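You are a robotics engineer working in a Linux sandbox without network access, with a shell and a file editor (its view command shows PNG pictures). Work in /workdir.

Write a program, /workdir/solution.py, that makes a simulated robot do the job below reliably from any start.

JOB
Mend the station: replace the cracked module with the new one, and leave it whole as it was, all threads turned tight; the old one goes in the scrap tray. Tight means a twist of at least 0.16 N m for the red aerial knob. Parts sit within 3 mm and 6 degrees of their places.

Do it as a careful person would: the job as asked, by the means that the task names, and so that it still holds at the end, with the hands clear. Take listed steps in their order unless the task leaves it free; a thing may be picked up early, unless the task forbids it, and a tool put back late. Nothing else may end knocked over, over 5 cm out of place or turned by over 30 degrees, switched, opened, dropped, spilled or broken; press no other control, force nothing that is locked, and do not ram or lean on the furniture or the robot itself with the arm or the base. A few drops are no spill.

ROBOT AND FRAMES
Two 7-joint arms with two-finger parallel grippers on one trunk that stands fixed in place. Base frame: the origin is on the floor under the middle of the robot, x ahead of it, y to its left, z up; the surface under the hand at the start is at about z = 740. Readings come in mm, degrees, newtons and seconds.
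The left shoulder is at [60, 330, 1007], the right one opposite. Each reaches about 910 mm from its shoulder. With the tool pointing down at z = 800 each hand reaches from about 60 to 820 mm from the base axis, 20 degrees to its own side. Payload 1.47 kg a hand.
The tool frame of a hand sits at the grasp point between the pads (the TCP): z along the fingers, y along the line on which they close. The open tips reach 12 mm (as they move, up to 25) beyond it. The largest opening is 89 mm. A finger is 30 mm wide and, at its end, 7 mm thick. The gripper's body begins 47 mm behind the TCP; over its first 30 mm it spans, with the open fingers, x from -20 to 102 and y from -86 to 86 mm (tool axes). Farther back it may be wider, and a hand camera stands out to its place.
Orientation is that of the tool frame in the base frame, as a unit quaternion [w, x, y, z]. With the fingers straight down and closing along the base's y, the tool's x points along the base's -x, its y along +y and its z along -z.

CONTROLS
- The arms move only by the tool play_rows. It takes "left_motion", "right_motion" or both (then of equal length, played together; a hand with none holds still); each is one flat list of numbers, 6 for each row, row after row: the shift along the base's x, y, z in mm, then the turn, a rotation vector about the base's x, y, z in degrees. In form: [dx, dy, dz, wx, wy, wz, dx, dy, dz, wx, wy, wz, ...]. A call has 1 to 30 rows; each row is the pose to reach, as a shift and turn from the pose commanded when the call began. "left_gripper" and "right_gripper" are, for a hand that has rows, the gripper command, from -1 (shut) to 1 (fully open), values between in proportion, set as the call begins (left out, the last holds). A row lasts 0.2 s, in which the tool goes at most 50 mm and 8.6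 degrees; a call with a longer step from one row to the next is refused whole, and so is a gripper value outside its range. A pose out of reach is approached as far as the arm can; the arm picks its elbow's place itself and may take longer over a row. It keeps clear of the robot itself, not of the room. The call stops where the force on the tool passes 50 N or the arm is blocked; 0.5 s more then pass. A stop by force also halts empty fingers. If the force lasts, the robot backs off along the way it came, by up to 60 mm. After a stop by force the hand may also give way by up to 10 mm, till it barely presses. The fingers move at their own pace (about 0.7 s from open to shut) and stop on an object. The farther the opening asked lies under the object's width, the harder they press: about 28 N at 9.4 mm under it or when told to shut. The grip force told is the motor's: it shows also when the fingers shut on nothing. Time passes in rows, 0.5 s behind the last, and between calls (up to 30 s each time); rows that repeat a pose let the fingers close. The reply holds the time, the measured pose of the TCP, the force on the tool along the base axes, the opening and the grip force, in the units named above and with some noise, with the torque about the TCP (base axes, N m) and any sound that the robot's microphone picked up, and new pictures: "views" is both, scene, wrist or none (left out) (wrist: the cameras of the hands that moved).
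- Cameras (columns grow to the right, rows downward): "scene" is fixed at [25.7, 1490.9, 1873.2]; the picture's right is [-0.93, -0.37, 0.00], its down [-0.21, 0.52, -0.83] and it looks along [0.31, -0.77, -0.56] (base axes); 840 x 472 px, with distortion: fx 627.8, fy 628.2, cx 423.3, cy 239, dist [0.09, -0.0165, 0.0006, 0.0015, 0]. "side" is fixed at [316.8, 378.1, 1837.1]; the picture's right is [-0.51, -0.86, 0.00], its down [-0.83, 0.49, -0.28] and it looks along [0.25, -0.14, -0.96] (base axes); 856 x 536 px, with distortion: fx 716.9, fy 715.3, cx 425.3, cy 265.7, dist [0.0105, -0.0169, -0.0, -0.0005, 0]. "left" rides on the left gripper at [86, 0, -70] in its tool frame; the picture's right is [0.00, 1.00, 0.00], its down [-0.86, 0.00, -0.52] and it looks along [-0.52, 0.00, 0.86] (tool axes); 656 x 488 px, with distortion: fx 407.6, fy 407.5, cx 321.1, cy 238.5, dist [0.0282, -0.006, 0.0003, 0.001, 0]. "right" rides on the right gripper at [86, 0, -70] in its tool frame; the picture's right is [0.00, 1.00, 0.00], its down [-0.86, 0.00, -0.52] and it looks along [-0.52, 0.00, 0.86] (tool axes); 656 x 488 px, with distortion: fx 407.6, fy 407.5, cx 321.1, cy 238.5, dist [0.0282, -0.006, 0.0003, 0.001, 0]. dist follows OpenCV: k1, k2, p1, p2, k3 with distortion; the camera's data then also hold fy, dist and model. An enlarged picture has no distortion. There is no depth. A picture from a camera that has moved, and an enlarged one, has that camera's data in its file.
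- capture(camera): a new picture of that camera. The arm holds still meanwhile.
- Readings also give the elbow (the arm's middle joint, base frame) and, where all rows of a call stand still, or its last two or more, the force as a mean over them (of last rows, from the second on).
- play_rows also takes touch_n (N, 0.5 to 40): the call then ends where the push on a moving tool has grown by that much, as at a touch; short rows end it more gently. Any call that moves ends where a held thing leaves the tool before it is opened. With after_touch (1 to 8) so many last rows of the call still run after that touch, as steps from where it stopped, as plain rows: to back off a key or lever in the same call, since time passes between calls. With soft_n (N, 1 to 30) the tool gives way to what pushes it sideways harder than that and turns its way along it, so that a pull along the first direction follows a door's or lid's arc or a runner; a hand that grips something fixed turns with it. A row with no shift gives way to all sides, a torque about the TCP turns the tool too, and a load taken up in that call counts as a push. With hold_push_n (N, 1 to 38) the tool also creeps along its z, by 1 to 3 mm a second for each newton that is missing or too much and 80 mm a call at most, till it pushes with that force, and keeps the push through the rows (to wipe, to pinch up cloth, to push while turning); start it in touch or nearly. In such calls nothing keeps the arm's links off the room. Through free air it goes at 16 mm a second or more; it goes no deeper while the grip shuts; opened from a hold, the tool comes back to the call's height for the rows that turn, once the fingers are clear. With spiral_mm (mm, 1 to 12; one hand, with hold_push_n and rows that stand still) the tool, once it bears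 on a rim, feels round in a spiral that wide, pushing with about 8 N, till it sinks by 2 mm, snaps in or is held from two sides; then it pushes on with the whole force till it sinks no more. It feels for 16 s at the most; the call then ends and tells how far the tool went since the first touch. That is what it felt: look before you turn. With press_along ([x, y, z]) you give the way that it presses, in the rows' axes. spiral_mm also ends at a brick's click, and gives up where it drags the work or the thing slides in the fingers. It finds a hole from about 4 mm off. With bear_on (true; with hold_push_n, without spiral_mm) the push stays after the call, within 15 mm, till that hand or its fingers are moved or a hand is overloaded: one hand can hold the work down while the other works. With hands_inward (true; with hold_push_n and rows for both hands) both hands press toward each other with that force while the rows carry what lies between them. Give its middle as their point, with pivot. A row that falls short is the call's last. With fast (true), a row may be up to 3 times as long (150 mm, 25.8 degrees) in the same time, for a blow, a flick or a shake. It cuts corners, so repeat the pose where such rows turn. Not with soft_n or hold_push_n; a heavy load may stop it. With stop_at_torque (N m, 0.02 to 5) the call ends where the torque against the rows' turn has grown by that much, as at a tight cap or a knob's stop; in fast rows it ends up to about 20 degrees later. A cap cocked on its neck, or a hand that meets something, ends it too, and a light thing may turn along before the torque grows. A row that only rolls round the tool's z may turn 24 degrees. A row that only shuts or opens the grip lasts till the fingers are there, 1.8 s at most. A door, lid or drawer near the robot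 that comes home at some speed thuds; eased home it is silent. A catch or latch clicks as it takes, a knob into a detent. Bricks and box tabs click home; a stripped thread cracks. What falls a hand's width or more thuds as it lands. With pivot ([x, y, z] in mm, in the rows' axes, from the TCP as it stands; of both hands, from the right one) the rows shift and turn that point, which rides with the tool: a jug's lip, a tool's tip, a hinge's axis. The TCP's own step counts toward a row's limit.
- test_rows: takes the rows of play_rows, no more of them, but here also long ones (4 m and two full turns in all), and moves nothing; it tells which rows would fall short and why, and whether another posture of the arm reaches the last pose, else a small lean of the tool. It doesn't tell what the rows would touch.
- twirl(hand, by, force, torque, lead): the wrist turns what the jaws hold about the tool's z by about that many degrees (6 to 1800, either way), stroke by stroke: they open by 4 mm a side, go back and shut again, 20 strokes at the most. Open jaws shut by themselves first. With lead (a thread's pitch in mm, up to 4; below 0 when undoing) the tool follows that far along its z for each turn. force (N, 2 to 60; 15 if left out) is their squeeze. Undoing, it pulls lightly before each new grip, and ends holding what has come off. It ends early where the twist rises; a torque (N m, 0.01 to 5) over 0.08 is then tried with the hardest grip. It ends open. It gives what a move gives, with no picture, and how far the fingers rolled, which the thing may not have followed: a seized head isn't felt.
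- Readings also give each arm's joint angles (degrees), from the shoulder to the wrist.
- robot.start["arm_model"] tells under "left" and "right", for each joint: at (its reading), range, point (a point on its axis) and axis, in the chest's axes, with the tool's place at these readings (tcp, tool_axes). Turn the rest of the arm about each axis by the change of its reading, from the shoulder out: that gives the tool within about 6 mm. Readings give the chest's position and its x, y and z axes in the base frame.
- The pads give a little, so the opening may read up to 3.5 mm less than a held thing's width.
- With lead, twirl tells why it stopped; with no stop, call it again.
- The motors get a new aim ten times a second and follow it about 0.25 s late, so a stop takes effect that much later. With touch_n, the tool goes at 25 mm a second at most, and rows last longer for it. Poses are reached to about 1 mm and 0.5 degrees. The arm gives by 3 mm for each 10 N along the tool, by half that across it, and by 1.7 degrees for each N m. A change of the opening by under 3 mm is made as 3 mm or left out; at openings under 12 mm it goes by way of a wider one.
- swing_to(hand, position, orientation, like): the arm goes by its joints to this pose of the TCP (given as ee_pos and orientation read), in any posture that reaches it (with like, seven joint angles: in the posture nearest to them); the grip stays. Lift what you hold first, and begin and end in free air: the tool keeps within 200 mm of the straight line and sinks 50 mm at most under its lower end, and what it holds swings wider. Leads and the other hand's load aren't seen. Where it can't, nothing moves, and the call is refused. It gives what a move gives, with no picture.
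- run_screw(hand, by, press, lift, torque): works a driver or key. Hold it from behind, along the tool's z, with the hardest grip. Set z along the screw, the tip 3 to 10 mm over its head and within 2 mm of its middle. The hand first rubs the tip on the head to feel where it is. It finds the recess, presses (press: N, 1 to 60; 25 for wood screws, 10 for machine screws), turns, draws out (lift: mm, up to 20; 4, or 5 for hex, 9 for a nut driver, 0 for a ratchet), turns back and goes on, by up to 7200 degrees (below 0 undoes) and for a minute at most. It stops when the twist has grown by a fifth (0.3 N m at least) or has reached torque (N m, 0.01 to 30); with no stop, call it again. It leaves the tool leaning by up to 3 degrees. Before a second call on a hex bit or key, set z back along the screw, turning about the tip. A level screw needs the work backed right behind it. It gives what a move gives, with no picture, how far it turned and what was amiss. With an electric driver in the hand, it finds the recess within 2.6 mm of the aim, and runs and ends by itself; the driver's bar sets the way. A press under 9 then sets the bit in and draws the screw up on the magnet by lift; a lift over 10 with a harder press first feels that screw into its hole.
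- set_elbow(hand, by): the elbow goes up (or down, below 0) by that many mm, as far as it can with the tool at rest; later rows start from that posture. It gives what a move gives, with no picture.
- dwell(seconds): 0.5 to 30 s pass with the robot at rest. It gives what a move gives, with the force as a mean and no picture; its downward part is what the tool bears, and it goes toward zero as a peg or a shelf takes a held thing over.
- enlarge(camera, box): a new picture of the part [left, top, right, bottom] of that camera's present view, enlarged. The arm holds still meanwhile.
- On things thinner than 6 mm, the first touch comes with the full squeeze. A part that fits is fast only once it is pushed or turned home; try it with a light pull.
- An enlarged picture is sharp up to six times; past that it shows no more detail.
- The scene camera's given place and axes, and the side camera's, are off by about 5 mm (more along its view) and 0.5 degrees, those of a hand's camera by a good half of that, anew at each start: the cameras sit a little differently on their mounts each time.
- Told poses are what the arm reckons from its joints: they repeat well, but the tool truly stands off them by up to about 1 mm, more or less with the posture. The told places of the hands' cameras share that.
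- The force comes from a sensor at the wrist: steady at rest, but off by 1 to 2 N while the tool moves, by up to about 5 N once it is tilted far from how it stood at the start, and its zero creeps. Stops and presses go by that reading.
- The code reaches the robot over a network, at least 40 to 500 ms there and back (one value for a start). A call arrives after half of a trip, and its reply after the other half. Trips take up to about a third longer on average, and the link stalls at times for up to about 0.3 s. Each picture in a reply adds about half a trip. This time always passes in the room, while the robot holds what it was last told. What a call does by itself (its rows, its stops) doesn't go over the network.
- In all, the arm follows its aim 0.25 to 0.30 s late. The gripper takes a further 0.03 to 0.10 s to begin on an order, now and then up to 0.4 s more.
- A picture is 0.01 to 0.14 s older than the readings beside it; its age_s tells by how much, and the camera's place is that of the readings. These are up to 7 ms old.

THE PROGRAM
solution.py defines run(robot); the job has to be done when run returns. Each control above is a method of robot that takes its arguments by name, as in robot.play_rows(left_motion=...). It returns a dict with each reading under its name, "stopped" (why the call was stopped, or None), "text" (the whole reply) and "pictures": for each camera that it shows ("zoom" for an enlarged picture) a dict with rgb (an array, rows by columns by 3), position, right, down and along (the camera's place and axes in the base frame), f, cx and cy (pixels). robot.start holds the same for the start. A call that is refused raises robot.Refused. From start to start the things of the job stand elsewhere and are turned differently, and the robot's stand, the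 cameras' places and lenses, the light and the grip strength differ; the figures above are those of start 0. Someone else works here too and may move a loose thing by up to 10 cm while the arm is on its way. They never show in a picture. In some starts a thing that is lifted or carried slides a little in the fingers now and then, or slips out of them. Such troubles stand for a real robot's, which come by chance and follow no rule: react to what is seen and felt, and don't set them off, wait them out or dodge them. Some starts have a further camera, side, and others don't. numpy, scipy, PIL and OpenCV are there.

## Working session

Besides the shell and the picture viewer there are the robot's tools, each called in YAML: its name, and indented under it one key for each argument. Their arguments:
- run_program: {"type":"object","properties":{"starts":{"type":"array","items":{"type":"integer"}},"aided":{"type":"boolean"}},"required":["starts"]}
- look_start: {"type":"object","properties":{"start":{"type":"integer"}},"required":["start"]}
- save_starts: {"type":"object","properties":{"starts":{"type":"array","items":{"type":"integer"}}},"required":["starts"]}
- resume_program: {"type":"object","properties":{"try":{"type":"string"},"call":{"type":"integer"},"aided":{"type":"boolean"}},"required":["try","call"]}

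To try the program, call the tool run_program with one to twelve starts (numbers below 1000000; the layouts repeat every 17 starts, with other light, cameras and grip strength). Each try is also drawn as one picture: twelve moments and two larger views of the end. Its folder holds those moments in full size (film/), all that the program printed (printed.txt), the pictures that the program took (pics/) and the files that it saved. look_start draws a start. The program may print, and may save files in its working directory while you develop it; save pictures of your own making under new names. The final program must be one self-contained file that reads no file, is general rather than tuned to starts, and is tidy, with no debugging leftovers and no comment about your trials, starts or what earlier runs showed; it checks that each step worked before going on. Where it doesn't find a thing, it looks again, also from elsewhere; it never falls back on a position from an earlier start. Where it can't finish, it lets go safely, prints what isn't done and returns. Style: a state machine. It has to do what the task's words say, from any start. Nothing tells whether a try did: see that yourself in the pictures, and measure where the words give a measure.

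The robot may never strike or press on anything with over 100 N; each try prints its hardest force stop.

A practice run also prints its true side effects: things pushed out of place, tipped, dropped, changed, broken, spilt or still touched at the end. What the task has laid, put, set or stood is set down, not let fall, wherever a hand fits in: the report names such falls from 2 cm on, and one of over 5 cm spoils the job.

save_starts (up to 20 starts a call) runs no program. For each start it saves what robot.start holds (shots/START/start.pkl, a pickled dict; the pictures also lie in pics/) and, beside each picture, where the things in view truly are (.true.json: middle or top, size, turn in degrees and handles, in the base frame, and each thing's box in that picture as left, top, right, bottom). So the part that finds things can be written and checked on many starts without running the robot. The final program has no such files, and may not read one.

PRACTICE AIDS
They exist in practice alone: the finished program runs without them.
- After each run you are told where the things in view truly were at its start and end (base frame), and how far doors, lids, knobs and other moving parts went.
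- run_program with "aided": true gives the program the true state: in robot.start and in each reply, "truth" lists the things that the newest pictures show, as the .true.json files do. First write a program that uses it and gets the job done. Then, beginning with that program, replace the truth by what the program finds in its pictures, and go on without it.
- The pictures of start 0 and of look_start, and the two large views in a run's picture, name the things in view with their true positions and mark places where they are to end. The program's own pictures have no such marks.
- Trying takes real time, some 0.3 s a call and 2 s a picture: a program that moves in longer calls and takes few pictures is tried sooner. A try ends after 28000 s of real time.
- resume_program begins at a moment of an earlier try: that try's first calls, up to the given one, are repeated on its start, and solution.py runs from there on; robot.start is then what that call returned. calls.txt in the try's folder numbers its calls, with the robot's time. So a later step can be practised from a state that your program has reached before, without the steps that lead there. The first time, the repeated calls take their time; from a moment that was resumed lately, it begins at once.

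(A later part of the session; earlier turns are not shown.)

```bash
        hand.move(hand.within_reach(goal.raised(part.height + 15)), opening=part.width + 20)
        if hand.feel(goal, force=3, step=5):
            raise Setback(f"the fingers have met something on the way to the {part.name}")
        return True

    def take(self, part):
        """Grip the part between the fingers and lift it clear."""
        hand, table = self.hand, self.table
        hand.squeeze(part)
        hand.part, hand.grip = part, hand.pose.inverse() @ table.pose(part)
        hand.grip.p[1] -= hand.grip.outer(part.hold * UP)[1]
        if table.loose.pop(part, None):
            hand.move(hand.within_reach(hand.aim.raised(HOVER)), step=15)
        else:
            del table.stack[part]
            self.draw_off()

    def draw_off(self):
        hand = self.hand
        if not hand.slide(hand.pose.p[2] + self.table.tip_z + CLEAR - hand.load.p[2]):
            raise Setback(f"the {hand.part.name} does not come off the rod")

    def take_off(self):
        hand, part = self.use(self.left), self.part
        plans = [([], self.park)]
        if part is CRACKED:
            plans.insert(0, ([self.in_tray()], self.scrap))
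        elif list(self.table.stack) == MENDED[:len(self.table.stack)] and not self.table.sits_right(part):
            plans.insert(0, ([self.on_rod(part)], self.thread_on))
        for aims, next_state in plans:
            grasp = best_grasp(self.table, hand, part, part.pitch, self.here(part), *aims)
            if grasp:
                return self.pick_up(grasp, next_state)
        raise Setback(f"the {part.name} is out of reach")

    def fetch_for_tray(self):
        for hand in (self.left, self.right):
            grasp = best_grasp(self.table, hand, CRACKED, 0, self.here(CRACKED), self.in_tray())
            if grasp:
                self.use(hand)
                return self.pick_up(grasp, self.scrap)
        return self.fetch_to_move

    def fetch_for_rod(self):
        part = self.part
        grasp = best_grasp(self.table, self.left, part, part.pitch, self.here(part), self.on_rod(part))
        if not grasp:
            return self.fetch_to_move
        self.use(self.left)
        return self.pick_up(grasp, self.thread_on)

    def fetch_to_move(self):
        """Take a part up from above, to set it down where it can be taken as it is needed."""
        for hand in (self.left, self.right):
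            grasp = best_grasp(self.table, hand, self.part, 0, self.here(self.part))
            if grasp:
                self.use(hand)
                return self.pick_up(grasp, self.park)
        raise Setback(f"no hand can get at the {self.part.name}")

    def pick_up(self, grasp, next_state):
        if not self.reach_for(self.part, grasp):
            return self.choose
        self.take(self.part)
        return next_state

    # Setting things down

    def handy(self, part, spot):
        """Whether a part parked here could be taken on to where it has to go."""
        there = Aim(spot, HOVER, [0], ())
        if part is CRACKED:
            return any(best_grasp(self.table, hand, part, 0, there, self.in_tray()) for hand in (self.left, self.right))
        return best_grasp(self.table, self.left, part, part.pitch, there, self.on_rod(part)) is not None

    def parking_place(self):
        hand, table, part = self.hand, self.table, self.hand.part
        near = table.loose[TRAY].p if part is CRACKED else table.stand.p
        along = table.floor.board.yaw
        yaws = [hand.load.yaw, along, along + 90] if part is ARRAY else [hand.load.yaw]
        for spot in table.free_spots(part, yaws, near, hand.shoulder):
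            aim = Aim(spot, HOVER, any_turn(180 if part is ARRAY else 0), ())
            ease, goal = best_placing(table, hand, part, hand.grip.inverse(), aim)
            if ease >= 10 and self.handy(part, goal):
                return goal
        raise Setback(f"there is no room to put the {part.name} down")

    def lower(self, goal, leeway):
        """Stand the part on what lies within leeway of the goal's height, and let go."""
        hand, part = self.hand, self.hand.part
        tool = goal @ hand.grip.inverse()
        hand.move(hand.within_reach(tool.raised(leeway + 30)))
        touched = hand.feel(tool.raised(-leeway), force=3)
        if hand.load.p[2] > goal.p[2] + 4:
            touched = hand.feel(tool.raised(-leeway), force=3)
        if not touched or hand.load.p[2] > goal.p[2] + leeway:
            self.table.floor.bar(goal.p, 30)
            raise Setback(f"the {part.name} has not come to stand where it should")
        self.table.loose[part] = Pose(hand.load.p, about_z(hand.load.yaw)).at_height(goal.p[2])
        hand.let_go()
        hand.move(hand.within_reach(hand.aim.raised(HOVER)))

    def park(self):
        hand, part, goal = self.hand, self.hand.part, self.parking_place()
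        hand.travel((goal @ hand.grip.inverse()).raised(HOVER))
        if self.check_grip(hand.look()):
            self.lower(goal, 11)
        else:
            self.unsure.add(part)
            self.lower(goal, 22)
        return self.choose

    def scrap(self):
        hand, table = self.hand, self.table
        for _ in range(3):
            ease, goal = best_placing(table, hand, CRACKED, hand.grip.inverse(), self.in_tray())
            if ease < 0:
                return self.park
            hand.travel((goal @ hand.grip.inverse()).raised(HOVER + 30))
            view = hand.look()
            if not self.check_grip(view):
                return self.park
            tray = self.recognise(view, TRAY, table.loose[TRAY], doubt_of(TRAY, 8, 2, 2, 5))
            if not tray:
                break
            moved, table.loose[TRAY] = apart(tray.p, table.loose[TRAY].p), tray
            if moved < 12:
                self.lower(Pose(self.in_tray().pose.p, goal.R), 11)
                self.scrapped = True
                return self.choose
        self.unsure.add(TRAY)
        return self.park

    def thread_on(self):
        """Put the part in the hand on the rod, and lower it to its seat."""
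        hand, table, part = self.left, self.table, self.part
        end = THREAD_END - 1.5 if part is KNOB else part.seat
        for _ in range(3):
            aim = self.on_rod(part)
            if part is KNOB:
                swing = heading_of(hand.over(aim.pose.p, ROLL_LIMIT - 10)) - heading_of(hand.pose)
                aim = aim._replace(pose=aim.pose.turned(hand.load.yaw + swing), turns=[0])
            ease, goal = best_placing(table, hand, part, hand.grip.inverse(), aim)
            if ease < -3:
                return self.park
            hand.travel(goal.at_height(table.tip_z + 25) @ hand.grip.inverse())
            view = hand.look()
            if not self.check_grip(view):
                return self.park
            self.check_station(view)
            tool = Pose(table.stand.p, goal.R) @ hand.grip.inverse()
            if part is KNOB and np.hypot(*tool.R[:2, 2]) > 0.07:
                return self.park
            hand.move(tool.raised(ROD_TIP + CLEAR))
            blocked = not hand.slide(tool.p[2] + end - 7)
            if blocked and abs(hand.load.p[2] - table.stand.p[2] - end) < (2 if part is KNOB else 3):
                break
            self.draw_off()
        else:
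            self.unsure.add(STAND)
            return self.park
        if part is KNOB:
            return self.start_thread
        table.stack[part] = Pose(part.seat * UP, about_z(hand.load.yaw))
        hand.let_go()
        return self.check_seat

    def check_seat(self):
        """See how the part has come to sit on the rod."""
        hand, table, part = self.left, self.table, self.part
        hand.move(hand.within_reach(hand.aim.at_height(table.tip_z + 45)))
        hand.set_opening(WIDE)
        view = hand.look()
        self.check_station(view)
        fit = self.fit_seated(view, part, table.stand, height=8, yaw=15)
        if fit.quality >= GOOD_FIT:
            table.stack[part] = Pose((fit.pose.p[2] - table.stand.p[2]) * UP, fit.pose.R)
            if table.sits_right(part):
                table.stack[part].p[2] = part.seat
        return self.choose

    # The knob.  The stand is loose, so the hand presses it down while it turns.

    def at_knob(self):
        """The pose of the hand round the knob, at its present heading."""
        return Pose((self.table.pose(KNOB) @ grasp_of(KNOB, 0, 0)).p, hand_axes(heading_of(self.left.aim)))

    def reach_for_knob(self, winding):
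        hand = self.use(self.left)
        place = self.table.pose(KNOB)
        self.reach_for(KNOB, grasp_of(KNOB, heading_of(hand.over(place.p, winding)) - place.yaw, 0))

    def grip_knob(self, winding):
        """Open, turn the hand back to this winding, and take a new grip."""
        hand = self.left
        hand.spin(self.at_knob(), winding - hand.roll, opening=KNOB.width + 12)
        hand.unloaded = hand.force
        hand.squeeze(KNOB)

    def turn_knob(self, angle, press=LIGHT, **options):
        """Turn the knob in the fingers, following its thread; True if it has come tight."""
        hand, stack = self.left, self.table.stack
        start, roll, height = self.at_knob(), hand.roll, stack[KNOB].p[2]
        rise = np.clip(height + PITCH * angle / 360, KNOB.seat, THREAD_END) - height
        stopped = hand.spin(start.raised(-press), angle, rise, **options)
        turned = hand.roll - roll + wrap(heading_of(hand.pose) - heading_of(start) - hand.roll + roll)
        stack[KNOB] = Pose(np.clip(height + PITCH * turned / 360, KNOB.seat, THREAD_END) * UP)
        return stopped

    def thread_holds(self):
        """Pull lightly at the knob in the fingers; if the thread holds it, ease off again."""
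        hand = self.left
        start = hand.aim.at_height(hand.pose.p[2])
        for height in np.arange(0.0, 5.0, 0.8):
            hand.send([start.raised(height)] * 3)
            if hand.push[2] < -1.8:
                hand.move(start)
                return True
        return False

    def unscrew(self):
        hand, stack = self.left, self.table.stack
        self.tight = False
        self.reach_for_knob(-ROLL_LIMIT + 10)
        for _ in range(16):
            self.grip_knob(-ROLL_LIMIT)
            if stack[KNOB].p[2] < KNOB.seat + 1:
                self.turn_knob(STROKE / 4, HEAVY, step=8)
                self.turn_knob(STROKE * 3 / 4)
            else:
                self.turn_knob(STROKE)
            if stack[KNOB].p[2] >= THREAD_END and not self.thread_holds():
                break
        else:
            raise Setback("the knob does not come off")
        del stack[KNOB]
        self.unsure.add(STAND)
        hand.part, hand.grip = KNOB, grasp_of(KNOB, 0, 0).inverse()
        self.draw_off()
        return self.park

    def start_thread(self):
        """Turn the knob, pressed lightly on the rod's tip, until the thread has caught it."""
        hand, stack = self.left, self.table.stack
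        for _ in range(3):
            hand.spin(hand.aim.raised(-LIGHT), -STROKE, -PITCH * STROKE / 360)
            if self.thread_holds():
                stack[KNOB] = Pose((THREAD_END - PITCH * STROKE / 360) * UP)
                hand.let_go()
                return self.turn_home
            hand.spin(hand.aim, STROKE)
            hand.slide(hand.aim.p[2] - 12)
        raise Setback("the knob's thread does not catch")

    def screw_on(self):
        self.reach_for_knob(ROLL_LIMIT - 10)
        return self.turn_home

    def turn_home(self):
        for _ in range(13):
            self.grip_knob(ROLL_LIMIT)
            nearly = self.table.stack[KNOB].p[2] < KNOB.seat + 2.5
            if self.turn_knob(-STROKE, step=12 if nearly else 23, stop_at_torque=0.08):
                return self.tighten
        raise Setback("the knob does not come home")

    def tighten(self):
        """Turn on slowly until the twist is well over what is asked."""
        hand = self.left
        for twist, step in TWISTS:
            self.grip_knob(max(hand.roll, 0))
            self.tight = self.turn_knob(-26 * step, HEAVY, step=step, stop_at_torque=twist)
            if self.tight:
                print(f"The knob is turned to {twist} N m")
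                hand.let_go()
                self.unsure.add(STAND)
                return self.choose
        return self.turn_home

    # Ending

    def inspect(self):
        """See that the knob is down on the stack and that the cracked module is in the tray."""
        hand, table = self.use(self.left), self.table
        table.stack[KNOB] = Pose(KNOB.seat * UP)
        fit = self.fit_seated(hand.look_at(table.stand.p, 245), KNOB, table.stand, height=10)
        height = fit.pose.p[2] - table.stand.p[2]
        if fit.quality >= GOOD_FIT and height > KNOB.seat + 2.5:
            table.stack[KNOB] = Pose(height * UP)
            print("The knob has jammed above its seat")
            self.setbacks += 1
            return self.unscrew if self.setbacks <= MOST_SETBACKS else self.give_up
        view = self.look_down_on(table.loose[TRAY].p)
        for part in (TRAY, CRACKED):
            pose = self.recognise(view, part, table.loose[part], doubt_of(part, 10, 3, 5, 8))
            if not pose:
                self.unsure |= {TRAY, CRACKED}
                raise Setback(f"the {part.name} is not where it was")
            table.loose[part] = pose
        self.scrapped = table.in_the_tray(CRACKED)
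        return self.retire if self.scrapped else self.choose

    def retire(self):
        self.hand.withdraw()
        print("The station is mended")
        return None

    def recover(self):
        """Get the hand free after a setback, and put in doubt what may have changed."""
        hand, table = self.hand, self.table
        if hand.holding:
            if table.on_the_rod(hand.load):
                self.draw_off()
            return self.park
        if hand.part:
            table.loose[hand.part] = Pose(hand.load.p).at_height(BOARD_Z)
            hand.part = hand.grip = None
        if self.part in table.stack:
            self.unsure.add(STAND)
        elif self.part:
            self.unsure.add(self.part)
        if hand.opening < 50:
            hand.set_opening(min(hand.opening + 30, 55))
        hand.travel(hand.aim.at_height(max(hand.aim.p[2], CRUISE_Z)))
        return self.choose

    def give_up(self):
        """Set down what is held, draw back, and tell what is left undone."""
        hand, table = self.hand, self.table
        undone = [f"the {part.name} is not in its place" for part in MENDED[1:] if part not in table.stack]
        undone += ["the parts on the stand do not all sit right"] * (not table.home_yaw or not table.is_sound())
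        undone += ["the cracked module is not in the tray"] * (not self.scrapped)
        undone += ["the knob is not turned tight"] * (not self.tight)
        print("Not done: " + "; ".join(undone or ["the last check of the result"]))
        if hand.holding:
            hand.slide(hand.pose.p[2] + TABLE_Z - 10 - hand.load.p[2])
        hand.let_go()
        hand.withdraw()
        return None


def run(robot):
    Job(robot).run()
EOF
python3 - <<'EOF'
p='src/f_hand.py';s=open(p).read()
s=s.replace('''    """Points on the outside of the fingers, the gripper's body and the camera, in the tool frame."""''','''    """Points on the outside of the fingers, and of the gripper's body and camera, in the tool frame."""''')
s=s.replace("return np.vstack([*finger_boxes(opening), body, wrist])","return np.vstack(finger_boxes(opening)), np.vstack([body, wrist])")
s=s.replace("self.set_opening(self.opening + 16)","self.set_opening(min(self.opening + 16, WIDE))")
open(p,'w').write(s)
p='src/z_dev.py';s=open(p).read()
s=s.replace('''    print(f"  view {v.n} (call {_S['calls']})")''','''    ch = []
    for k, t in _S['truth'].items():
        now = np.r_[t['centre'], t['yaw'], t.get('tilt') or 0]; old = _S.setdefault('old', {}).get(k)
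        if old is None or np.abs(now - old).max() > 1.5:
            _S['old'][k] = now
            if old is not None: ch.append(f"{k.split()[-2][:5]} {k.split()[-1][:5]} {now.astype(int).tolist()}")
    print(f"  view {v.n} (call {_S['calls']}) {'; '.join(ch)}")''')
open(p,'w').write(s)
EOF
./build.sh dev; python3 -m pyflakes solution.py 2>/dev/null | head; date
```

```text
1629 solution.py
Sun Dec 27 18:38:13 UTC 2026
```

```bash
cd /workdir && ls && wc -l src/*.py
```

```text
__pycache__
build.sh
dev_fk.py
dev_floor.py
dev_geom.py
dev_truth.py
geom.pkl
geom0.py
geom1.py
geom2.py
mont.py
pics
runs
shots
solution.py
src
start0
summ.py
v
x_common.py
xlib.py
  102 src/a_head.py
  102 src/b_shapes.py
   69 src/c_parts.py
  122 src/d_vision.py
  210 src/e_fitting.py
  210 src/f_hand.py
  148 src/g_plan.py
  589 src/h_job.py
   77 src/z_dev.py
 1629 total
```

```bash
cd /workdir && cat src/a_head.py src/b_shapes.py src/c_parts.py
```

```text
"""Mend the model space station: swap the cracked module for the new one.

The parts are threaded on the rod of a stand and clamped by the red aerial knob.  The left hand
unscrews the knob, lifts the parts off and parks them, scraps the cracked module, threads the new
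one and the parked parts back on, and screws the knob tight.  The right hand helps where the left
one cannot reach.  Things are found by fitting their outlines to the pictures of the hand cameras.
All lengths are in mm, angles in degrees, forces in N.
"""
from collections import namedtuple
from dataclasses import dataclass

import cv2
import numpy as np
from scipy.optimize import least_squares
from scipy.spatial.transform import Rotation

UP = np.array([0.0, 0.0, 1.0])
TABLE_Z, BOARD_Z = 740.0, 748.0


# ----------------------------------------------------------------------------- geometry

def turn(vector):
    """The rotation matrix of a rotation vector."""
    return Rotation.from_rotvec(np.asarray(vector, float), degrees=True).as_matrix()


def turn_vector(matrix):
    return Rotation.from_matrix(matrix).as_rotvec(degrees=True)


def about_z(angle):
    return turn(angle * UP)


def unit(v):
    return v / np.maximum(np.linalg.norm(v, axis=-1, keepdims=True), 1e-9)


def wrap(angle, period=360.0):
    return (angle + period / 2) % period - period / 2


def bearing(v):
    return float(np.degrees(np.arctan2(v[1], v[0])))


def apart(a, b):
    """The distance of two points as seen from above."""
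    return float(np.hypot(a[0] - b[0], a[1] - b[1]))


def leaning_to(axis):
    """The shortest rotation that takes the vertical to this axis."""
    side = np.cross(UP, axis)
    return turn(unit(side) * np.degrees(np.arctan2(np.linalg.norm(side), axis[2])))


class Pose:
    """A frame: its origin p, and its axes as the columns of R."""

    def __init__(self, p, R=None):
        self.p = np.array(p, float)
        self.R = np.eye(3) if R is None else np.array(R, float)

    def __matmul__(self, other):
        return Pose(self.outer(other.p), self.R @ other.R)

    def inverse(self):
        return Pose(-self.R.T @ self.p, self.R.T)

    def outer(self, points):
        return np.asarray(points) @ self.R.T + self.p

    def inner(self, points):
        return (np.asarray(points) - self.p) @ self.R

    def shifted(self, shift):
        return Pose(self.p + shift, self.R)

    def raised(self, height):
        return self.shifted(height * UP)

    def at_height(self, z):
        return self.raised(z - self.p[2])

    def turned(self, angle):
        return Pose(self.p, about_z(angle) @ self.R)

    @property
    def yaw(self):
        return bearing(self.R[:, 0])

    @property
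    def lean(self):
        return float(np.degrees(np.arccos(np.clip(self.R[2, 2], -1, 1))))


ORIGIN = Pose([0, 0, 0])



# ----------------------------------------------------------------------------- shapes
# A shape gives the edges that an eye would see on it (points and tangents, in its own frame),
# and tells which points lie inside it, so that hidden edges can be left out.

def line_points(a, b, spacing):
    a, b = np.asarray(a, float), np.asarray(b, float)
    n = max(2, int(np.linalg.norm(b - a) / spacing))
    return a + np.outer((np.arange(n) + 0.5) / n, b - a), np.tile(unit(b - a), (n, 1))


def circle_directions(radius, spacing):
    angles = np.linspace(0, 2 * np.pi, max(12, int(2 * np.pi * radius / spacing)), endpoint=False)
    radial = np.stack([np.cos(angles), np.sin(angles), 0 * angles], 1)
    return radial, np.cross(UP, radial)


class Turned:
    """A solid of revolution: (radius, z) from foot to top.  A smooth one shows its outline only."""

    def __init__(self, profile, lines=(), bore=None, smooth=False, spacing=2.5, frame=ORIGIN):
        self.profile = np.array(profile, float)
        self.smooth, self.spacing, self.frame = smooth, spacing, frame
        steps = np.diff(self.profile, axis=0)
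        normals = [(0, -1), *unit(np.stack([steps[:, 1], -steps[:, 0]], 1)), (0, 1)]
        self.circles = [(r, z, normals[i:i + 2]) for i, (r, z) in enumerate(self.profile)]
        self.circles += [(self.radius_at(z), z, [(1, 0)]) for z in lines]
        if bore:
            self.circles += [(bore, self.profile[0, 1], [(0, -1)]), (bore, self.profile[-1, 1], [(0, 1)])]

    def radius_at(self, z):
        return np.interp(z, self.profile[:, 1], self.profile[:, 0], left=0, right=0)

    def edges(self, eye):
        eye, found = self.frame.inner(eye), []
        for r, z, normals in self.circles:
            radial, tangents = circle_directions(r, self.spacing)
            points = r * radial + z * UP
            sight = unit(eye - points)
            facing = np.array([np.sum((nr * radial + nz * UP) * sight, 1) for nr, nz in normals])
            seen = (facing.max(0) > 0.1) & ((facing.min(0) < 0) | (not self.smooth))
            found.append((points[seen], tangents[seen]))
        for (r0, z0), (r1, z1) in zip(self.profile, self.profile[1:]):
            cosine = (r0 + (r1 - r0) / (z1 - z0) * (eye[2] - z0)) / max(np.hypot(eye[0], eye[1]), 1e-6)
            if abs(cosine) < 1 and z1 - z0 > 3.5:
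                for angle in np.arctan2(eye[1], eye[0]) + np.array([-1, 1]) * np.arccos(cosine):
                    radial = np.array([np.cos(angle), np.sin(angle), 0])
                    found.append(line_points(r0 * radial + z0 * UP, r1 * radial + z1 * UP, self.spacing))
        return [(self.frame.outer(p), t @ self.frame.R.T) for p, t in found]

    def holds(self, points):
        p = self.frame.inner(points)
        return np.hypot(p[..., 0], p[..., 1]) < self.radius_at(p[..., 2]) - 0.3


class Torus:
    """A ring round the z axis, with painted lines at given angles above its outer equator."""

    def __init__(self, radius, tube, z, lines=(), spacing=5.0):
        self.radius, self.tube, self.z, self.lines, self.spacing = radius, tube, z, lines, spacing

    def edges(self, eye):
        radial, tangents = circle_directions(self.radius, self.spacing)
        middles = self.radius * radial + self.z * UP
        out, up = np.sum((eye - middles) * radial, 1), eye[2] - self.z
        toward = np.arctan2(up, out)
        spread = np.arccos(np.clip(self.tube / np.hypot(out, up), -1, 1))
        found = []
        for angles in [toward + spread, toward - spread, *(np.radians(a) + 0 * toward for a in self.lines)]:
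            normals = np.cos(angles)[:, None] * radial + np.sin(angles)[:, None] * UP
            points = middles + self.tube * normals
            seen = np.sum(normals * unit(eye - points), 1) > (-1 if len(found) < 2 else 0.25)
            found.append((points[seen], unit(np.roll(points, -1, 0) - np.roll(points, 1, 0))[seen]))
        return found

    def holds(self, p):
        return np.hypot(np.hypot(p[..., 0], p[..., 1]) - self.radius, p[..., 2] - self.z) < self.tube - 0.3


class Slab:
    """A box that hangs under its top face; of its edges, those of the face in view are used."""

    def __init__(self, middle, length, width, depth, corner=0.0, spacing=4.0):
        self.frame, self.half, self.depth = Pose(middle), np.array([length, width]) / 2, depth
        self.corner, self.spacing = corner, spacing

    def edges(self, eye):
        z = 0 if self.frame.inner(eye)[2] > 0 else -self.depth
        corners = self.frame.outer([[*(self.half * s), z] for s in ([1, 1], [-1, 1], [-1, -1], [1, -1])])
        return [line_points(a + self.corner * unit(b - a), b - self.corner * unit(b - a), self.spacing)
                for a, b in zip(corners, np.roll(corners, 1, 0))]

    def holds(self, points):
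        p = self.frame.inner(points)
        return np.all(np.abs(p[..., :2]) < self.half - 0.3, -1) & (p[..., 2] < -0.3) & (p[..., 2] > -self.depth)


def chamfered(radius, height, chamfer, **more):
    return Turned([(radius - chamfer, 0), (radius, chamfer), (radius, height - chamfer), (radius - chamfer, height)],
                  **more)



# ----------------------------------------------------------------------------- the things of the job
# Each has its own frame: the origin in the middle of its foot, z up.

@dataclass(eq=False)
class Part:
    name: str
    shapes: list
    core: np.ndarray        # points inside it, where a picture must show its paint
    hue: float              # of that paint; None for white and grey
    height: float
    cover: list             # circles that cover it as seen from above: x, y, radius
    period: float = 0       # the turn after which it looks the same again; 0 for a round part
    seat: float = 0         # the height of its foot over the foot of the stand
    width: float = 0        # where it is gripped
    hold: float = 0         # the height at which the pads take it
    jaws: tuple = tuple(range(0, 360, 10))    # the headings at which the fingers fit
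    pitch: float = 0        # the lean of the hand that keeps its palm off the rod


def loop(radius, z, count=8):
    return np.array([about_z(angle) @ [radius, 0, z] for angle in np.arange(count) * 360 / count])


def spoke(angle):
    return Turned([(3.5, 10), (3.5, 70)], smooth=True, frame=Pose([0, 0, 9], about_z(angle) @ turn([0, 90, 0])))


def wing(side):
    """The boom, the panel and the cells within its frame."""
    return [Slab([side * 22, 0, 7], 16, 6, 6, spacing=2.0), Slab([side * 66.5, 0, 5.5], 75, 40, 3),
            Slab([side * 66.5, 0, 5.5], 73, 37.4, 0)]


def module(name, hue):
    shape = chamfered(23, 40, 3, lines=(7.65, 10.3, 29.5, 32.1), bore=BORE)
    return Part(name, [shape], loop(13, 22), hue, 40, [(0, 0, 23)], seat=58, width=46, hold=26, pitch=35)


BORE, ROD_TIP, THREAD_END, PITCH = 5.9, 185.0, 183.7, 1.5
RED, ORANGE, YELLOW, WOOD, BLUE = -7, -33, -70, -76, 107

STAND = Part("stand", [Turned([(60, 0), (60, 12), (59, 13)], spacing=5), Turned([(12, 14), (9, 36)]),
                       Turned([(3.8, 36), (3.8, 182.5), (2.9, ROD_TIP)])],
             loop(45, 7), None, 13, [(0, 0, 60)])
ENGINE = Part("engine", [chamfered(20, 22, 3, bore=BORE)], loop(10, 11), None, 22, [(0, 0, 20)], seat=36)
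CRACKED, NEW = module("cracked module", YELLOW), module("new module", None)
RING = Part("habitat ring",
            [chamfered(16, 30, 3, bore=BORE), Torus(72, 9, 9, (18, 54)), *map(spoke, range(0, 360, 90))],
            loop(70, 9, 16), None, 30, [(0, 0, 81)],
            period=90, seat=98, width=32, hold=27, jaws=(45, 135, 225, 315), pitch=30)
CREW = Part("crew module", [chamfered(18, 26, 3, lines=(11, 15), bore=BORE)], loop(11, 19), ORANGE, 26, [(0, 0, 18)],
            seat=128, width=36, hold=15.5)
ARRAY = Part("solar array", [chamfered(15, 20, 3, bore=BORE), *wing(-1), *wing(1)],
             np.array([[x, y, 5] for x in (-90, -71, -43, 43, 71, 90) for y in (-5, 5)]), BLUE, 20,
             [(x, 0, 26) for x in (-86, -55, -20, 20, 55, 86)],
             period=180, seat=154, width=30, hold=15, jaws=(15, 165, 195, 345))
KNOB = Part("aerial knob", [Turned([(13.8, 0), (13.8, 14)], spacing=1.5), Turned([(2, 21), (1.5, 32)], spacing=1.0),
                            Turned([(13.8, 14), (7.5, 20), (2, 22)], smooth=True, spacing=1.5)],
            loop(7, 9), RED, 33, [(0, 0, 14)], seat=174, width=28, hold=15)
TRAY = Part("scrap tray", [Slab([0, 0, 26], 120, 100, 22, corner=10), Slab([0, 0, 1], 116, 96, 0, corner=10)],
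            np.array([[x, y, 13] for x in (-45, 0, 45) for y in (-35, 0, 35)]), RED, 26,
            [(x, y, 36) for x in (-32, 0, 32) for y in (-22, 22)], period=180)
TRAY_FLOOR = 4.0
BOARD_HALF = np.array([160.0, 400.0])

BROKEN = [STAND, ENGINE, CRACKED, RING, CREW, ARRAY, KNOB]
MENDED = [STAND, ENGINE, NEW, RING, CREW, ARRAY, KNOB]
```

```bash
cd /workdir && cat src/f_hand.py src/g_plan.py
```

```text
# ----------------------------------------------------------------------------- the hands

DOWN = np.diag([-1.0, 1.0, -1.0])
PAD = np.array([0.0, 0.0, 12.0])        # the middle of the pads, in the tool frame
WIDE = 89.0
ARM_SPAN, WRIST_BACK, WRIST_ASIDE = 649.0, 247.0, 76.0
ROLL_LIMIT = 150.0                      # the last joint is kept within this angle
CRUISE_Z = 1005.0                       # a hand and its load clear the whole station at this height

# Postures of the left arm, which the right one mirrors: the tool point from the shoulder, and the joints.
# Between them the elbow moves straight back, so it stays clear of a wall beside the robot.
READY = (390, -100, 93), (-14, -14, 0, 110, 0, 84, 135)
FOLDED = (200, -10, 243), (-3, -39, 0, 101, 0, 118, 135)


class Setback(Exception):
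    """A step has not come out as it should."""


def hand_axes(heading, pitch=0):
    """The fingers point down, or by pitch ahead; the camera rides on the rear side."""
    return about_z(heading) @ turn([0, -pitch, 0]) @ DOWN


def heading_of(tool):
    return bearing(tool.R[:, 1]) - 90


def grasp_of(part, heading, pitch):
    """The pose of the tool in the frame of a part that it holds."""
    axes = hand_axes(heading, pitch)
    return Pose((part.hold - pitch / 15) * UP - axes @ PAD, axes)


def hull(opening):
    """Points on the outside of the fingers, and of the gripper's body and camera, in the tool frame."""
    body = box_corners(np.linspace(-20, 102, 7), np.linspace(-86, 86, 9), (-47, -77))
    wrist = box_corners((-45, 0, 60, 115), (-45, 0, 45), (-100, -160, -220))
    return np.vstack(finger_boxes(opening)), np.vstack([body, wrist])


class Hand:
    def __init__(self, robot, side):
        self.robot, self.side, self.sign = robot, side, 1 if side == "left" else -1
        self.shoulder = np.array([60.0, 330.0 * self.sign, 1007.0])
        self.mount = ORIGIN                 # the camera's true pose in its told frame
        self.part = self.grip = None        # what it holds, and that part's pose in the tool frame
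        self.note(robot.start)
        self.aim = self.pose                # the pose last commanded
        self.unloaded = self.force

    def note(self, reply):
        w, x, y, z = reply[f"{self.side}_orientation"]
        self.pose = Pose(reply[f"{self.side}_ee_pos"], Rotation.from_quat([x, y, z, w]).as_matrix())
        self.opening = reply[f"{self.side}_width"]
        self.force = np.array(reply[f"{self.side}_wrist_force"])
        self.twist = reply[f"{self.side}_ft_torque"][2]
        self.roll = reply[f"{self.side}_joint angles"][6]

    @property
    def load(self):
        """The pose of the part in the fingers."""
        return self.pose @ self.grip

    @property
    def holding(self):
        return self.part is not None and self.opening > self.part.width - 8

    @property
    def push(self):
        """The force that has come on the tool since it was last known to be free."""
        return self.force - self.unloaded

    # What the arm can do

    def to_wrist(self, tool):
        line = tool.p - WRIST_BACK * tool.R[:, 2] - self.shoulder
        return line - WRIST_ASIDE * unit(line - (line @ tool.R[:, 2]) * tool.R[:, 2])

    def slack(self, tool):
        """How much farther the arm could stretch."""
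        return ARM_SPAN - np.linalg.norm(self.to_wrist(tool))

    def winding(self, tool):
        """About the angle that the last joint takes for this pose."""
        return self.sign * bearing(tool.R.T @ (self.to_wrist(tool) * [1, 1, 0]))

    def within_reach(self, tool):
        while self.slack(tool) < 10 and apart(tool.p, self.shoulder) > 200:
            tool = tool.shifted(2 * unit((self.shoulder - tool.p) * [1, 1, 0]))
        return tool

    def over(self, point, winding=None):
        """The pose at this point, fingers down, that brings the last joint to about this angle."""
        winding = np.copysign(135, self.roll) if winding is None else winding
        return Pose(point, hand_axes(bearing(point - self.shoulder) + 180 + self.sign * winding))

    # Moving

    def send(self, poses, opening=None, **options):
        """Play one call of rows; True if the touch or twist asked for has stopped it."""
        rows = [[*(pose.p - self.aim.p), *turn_vector(pose.R @ self.aim.R.T)] for pose in poses]
        if opening is not None:
            options[f"{self.side}_gripper"] = float(np.clip(2 * opening / WIDE - 1, -1, 1))
        reply = self.robot.play_rows(**{f"{self.side}_motion": np.ravel(rows).tolist()}, **options)
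        self.note(reply)
        self.aim = self.pose if reply["stopped"] or self.miss(poses[-1]) > 6 else poses[-1]
        if self.part and not self.holding:
            raise Setback(f"the {self.part.name} has slipped out of the fingers")
        if reply["stopped"] and "asked" not in reply["stopped"]:
            raise Setback(f"the {self.side} arm was {reply['stopped']}")
        return bool(reply["stopped"])

    def miss(self, goal):
        return np.linalg.norm(self.pose.p - goal.p) + np.linalg.norm(turn_vector(self.pose.R @ goal.R.T))

    def follow(self, poses, **options):
        for first in range(0, len(poses), 30):
            batch = poses[first:first + 30]
            if self.send(batch, **options):
                return True
            if self.miss(batch[-1]) > 6 and self.send(self.line(self.aim, batch[-1], 20), **options):
                return True
            if self.miss(batch[-1]) > 6:
                raise Setback(f"the {self.side} arm falls short of its aim")
        return False

    @staticmethod
    def line(start, goal, step=40.0, swing=0.0):
        """Poses from start to goal; the heading turns the way round that comes nearest to swing."""
        swing += wrap(heading_of(goal) - heading_of(start) - swing)
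        lean = turn_vector(about_z(-swing) @ goal.R @ start.R.T)
        count = 1 + int(max(np.linalg.norm(goal.p - start.p) / step, (abs(swing) + np.linalg.norm(lean)) / 7.5))
        return [Pose(start.p + t * (goal.p - start.p), about_z(t * swing) @ turn(t * lean) @ start.R)
                for t in np.arange(1, count + 1) / count]

    def move(self, goal, step=25.0, **options):
        self.follow(self.line(self.aim, goal, step), **options)

    def travel(self, goal, opening=None):
        """Go up, across and down to the goal, with the last joint turning the way that it can."""
        up, across = (self.within_reach(pose.at_height(max(pose.p[2], CRUISE_Z))) for pose in (self.aim, goal))
        goal = self.within_reach(goal)
        swing = self.sign * (self.winding(across) - self.roll)
        self.follow(self.line(self.aim, up) + self.line(up, across, swing=swing) + self.line(across, goal),
                    opening=opening)
        self.unloaded = self.force

    def assume(self, posture):
        point, joints = (np.array(values, float) for values in posture)
        point[1] *= self.sign
        joints[::2] *= self.sign
        pose = self.over(self.shoulder + point, joints[6])
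        reply = self.robot.swing_to(hand=self.side, position=pose.p.tolist(), like=joints.tolist(),
                                    orientation=np.roll(Rotation.from_matrix(pose.R).as_quat(), 1).tolist())
        self.note(reply)
        self.aim = self.pose if reply["stopped"] else pose
        if reply["stopped"]:
            raise Setback(f"the {self.side} arm was {reply['stopped']}")

    def withdraw(self):
        if self.pose.p[2] < CRUISE_Z + 60:
            self.travel(self.aim.at_height(CRUISE_Z + 65))
        self.assume(READY)
        self.assume(FOLDED)

    def feel(self, goal, force=4.0, step=4.0):
        """Go straight to the goal; True if something is touched on the way."""
        return self.follow(self.line(self.aim, goal, step), touch_n=force)

    def slide(self, height):
        """Go straight up or down to this height, yielding to what rubs; False if the way is blocked."""
        stalls = 0
        while stalls < 2:
            before = self.pose.p[2]
            if not self.feel(self.aim.at_height(height)):
                return True
            stalls += abs(self.pose.p[2] - before) < 2
        return False

    def spin(self, start, angle, rise=0.0, step=23.0, **options):
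        """From a pose close by, turn about the vertical and rise evenly; True if a twist has stopped it."""
        steps = np.linspace(0, 1, min(28, 2 + int(abs(angle) / step)))
        return self.send([self.aim, start, *(start.turned(angle * t).raised(rise * t) for t in steps)], **options)

    # Gripping and looking

    def set_opening(self, opening):
        self.send([self.aim] * 2, opening=opening)

    def squeeze(self, part):
        self.set_opening(0)
        if abs(self.opening - part.width + 1) > 4:
            raise Setback(f"the fingers have not closed on the {part.name}")

    def let_go(self):
        self.part = self.grip = None
        self.set_opening(min(self.opening + 16, WIDE))

    def view_in(self, reply):
        return View(reply["pictures"][self.side], self.pose, self.opening, self.mount)

    def look(self):
        return self.view_in(self.robot.capture(camera=self.side))

    def look_at(self, point, distance, winding=None):
        self.travel(self.over(point + distance * UP, winding), opening=WIDE)
        return self.look()


# ----------------------------------------------------------------------------- what is known of the table

HOVER = 55.0                            # how high over its goal a hand stops to look
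CLEAR = 12.0                            # how far over the rod's tip a part is free of it
WALL_Y = -400.0                         # a hand never goes farther to the right


class Table:
    """Where the things are.  Parts on the stand are in stack, in its frame; the others in loose."""

    def __init__(self):
        self.stand = None
        self.stack = {part: Pose(part.seat * UP) for part in BROKEN}
        self.loose = {}
        self.home_yaw = {}              # how the parts that show a turn belong on the stand
        self.floor = Floor()

    @property
    def top(self):
        return list(self.stack)[-1]

    @property
    def tip_z(self):
        return self.stand.p[2] + ROD_TIP

    def station(self, without=None):
        return [(part, place) for part, place in self.stack.items() if part is not without]

    def solids(self, without):
        """The shapes that may hide the given part."""
        return placed(self.station(without), self.stand)

    def pose(self, part):
        return self.stand @ self.stack[part] if part in self.stack else self.loose[part]

    def set_yaw(self, part, yaw):
        self.stack[part] = Pose(self.stack[part].p, about_z(yaw))

    def sits_right(self, part):
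        place = self.stack[part]
        twisted = part.period and abs(wrap(place.yaw - self.home_yaw[part], part.period)) > 3.5
        return part is KNOB or (abs(place.p[2] - part.seat) < 2.5 and not twisted)

    def is_sound(self):
        """Whether the station is right as far as it is built."""
        return all(part is wanted and self.sits_right(part) for part, wanted in zip(self.stack, MENDED))

    def on_the_rod(self, pose):
        return apart(pose.p, self.stand.p) < 12 and pose.p[2] < self.tip_z + CLEAR - 3

    def in_the_tray(self, part):
        if not {part, TRAY} <= set(self.loose):
            return False
        middle = self.loose[TRAY].inner(self.loose[part].outer(part.height / 2 * UP))
        return bool(np.all(np.abs(middle) < [45, 35, 35]))

    def posts(self, *without):
        """Everything but the given parts as upright cylinders: x, y, radius, top."""
        posts = [] if STAND in without else [[*self.stand.p[:2], 4.0, self.tip_z]]
        for part in (part for part in [*self.stack, *self.loose] if part not in without):
            pose, half = self.pose(part), part.height / 2
            upright, aslant = np.abs(pose.R[2, 2]), np.hypot(*pose.R[:2, 2])
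            for x, y, radius in part.cover:
                middle = pose.outer([x, y, half])
                posts.append([*middle[:2], np.hypot(radius, half * aslant), middle[2] + half * upright + radius * aslant])
        return np.array(posts)

    def clearance(self, tool, opening, *without):
        """How near a hand at this pose comes to the room and to things other than the given ones."""
        fingers, rest = (tool.outer(points) for points in hull(opening))
        points, posts = np.vstack([fingers, rest]), self.posts(*without)
        if np.any(fingers[:, 2] < self.floor.height(fingers) - 1.5):
            return -1.0
        beside = np.linalg.norm(points[:, None, :2] - posts[:, :2], axis=2) - posts[:, 2]
        return min(np.maximum(beside, points[:, None, 2] - posts[:, 3]).min(), self.floor.before_leaflet(points).min(),
                   np.min(rest[:, 2] - self.floor.height(rest)), points[:, 1].min() - WALL_Y)

    def free_spots(self, part, yaws, near, shoulder):
        """Poses on bare ground with room for the part, the handiest first."""
        places, posts, spots = self.floor.places[::3, ::3].reshape(-1, 3), self.posts(part), []
        circles = np.array([*part.cover, (0, 0, 36)], float)
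        cost = np.linalg.norm((places - near)[:, :2], axis=1)
        cost += 2 * np.maximum(np.linalg.norm((places - shoulder)[:, :2], axis=1) - 600, 0)
        for point, radius in self.kept_free(part, near, shoulder):
            cost += 3 * np.maximum(radius + circles[:, 2].max() - np.linalg.norm((places - point)[:, :2], axis=1), 0)
        for i, yaw in enumerate(yaws):
            middles = places[:, None, :2] + circles[:, :2] @ about_z(yaw)[:2, :2].T
            gaps = np.linalg.norm(middles[:, :, None] - posts[:, :2], axis=3) - posts[:, 2]
            room = np.min(np.minimum(self.floor.room(middles) - 3, gaps.min(2) - 12) - circles[:, 2], 1)
            costs = cost + 6 * np.maximum(20 - room, 0) + 30 * (i > 0)
            spots += [(costs[k], Pose(places[k], about_z(yaw))) for k in np.flatnonzero(room >= 0)]
        spots.sort(key=lambda spot: spot[0])
        return [pose.at_height(self.floor.height(pose.p)) for _, pose in spots]

    def kept_free(self, part, near, shoulder):
        """Circles in which the part would be in the way later on."""
        circles = [(self.loose[thing].p, 125) for thing in (NEW, TRAY) if thing in self.loose and thing is not part]
        if part is not RING and CRACKED in self.stack and RING in self.stack:
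            circles += [(spot.p, 130) for spot in self.free_spots(RING, [0], near, shoulder)[:1]]
        return circles


# ----------------------------------------------------------------------------- choosing grasps and places

Aim = namedtuple("Aim", "pose lift turns inside")   # lift: how far the part must go straight up from there
Choice = namedtuple("Choice", "ease value")
EASY = 20.0


def any_turn(period=0):
    return sorted(wrap(np.arange(0, 360, period or 15)), key=abs)


def ease_at(table, hand, part, tool, aim):
    """The least of the margins that a hand has at a pose; below zero it won't do."""
    ease = min(hand.slack(tool) - 4, hand.slack(tool.raised(aim.lift)) - 4, ROLL_LIMIT - abs(hand.winding(tool)), EASY)
    return min(ease, 3 * (table.clearance(tool, part.width + 20, part, *aim.inside) - 3)) if ease > -5 else ease


def best_placing(table, hand, part, grasp, aim):
    """The turn of the part at an aim that suits the hand best; it is turned no more than need be."""
    best = Choice(-np.inf, None)
    for angle in aim.turns:
        pose = aim.pose @ ORIGIN.turned(angle)
        ease = ease_at(table, hand, part, pose @ grasp, aim)
        merit = ease - (angle != 0) * np.clip(ease / 2, 0, 8)
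        if merit > best.ease:
            best = Choice(merit, pose)
        if ease >= EASY:
            break
    return best


def best_grasp(table, hand, part, pitch, *aims):
    """The grasp with which a hand does best at all the aims, or None."""
    best = Choice(-np.inf, None)
    for heading in part.jaws:
        grasp = grasp_of(part, heading, pitch)
        bother = abs(hand.winding(aims[0].pose @ grasp) - hand.roll) / 100
        ease = EASY
        for aim in aims:
            if ease > 0 and ease - bother > best.ease:
                ease = min(ease, best_placing(table, hand, part, grasp, aim).ease)
        if ease > 0 and ease - bother > best.ease:
            best = Choice(ease - bother, grasp)
    return best.value
```

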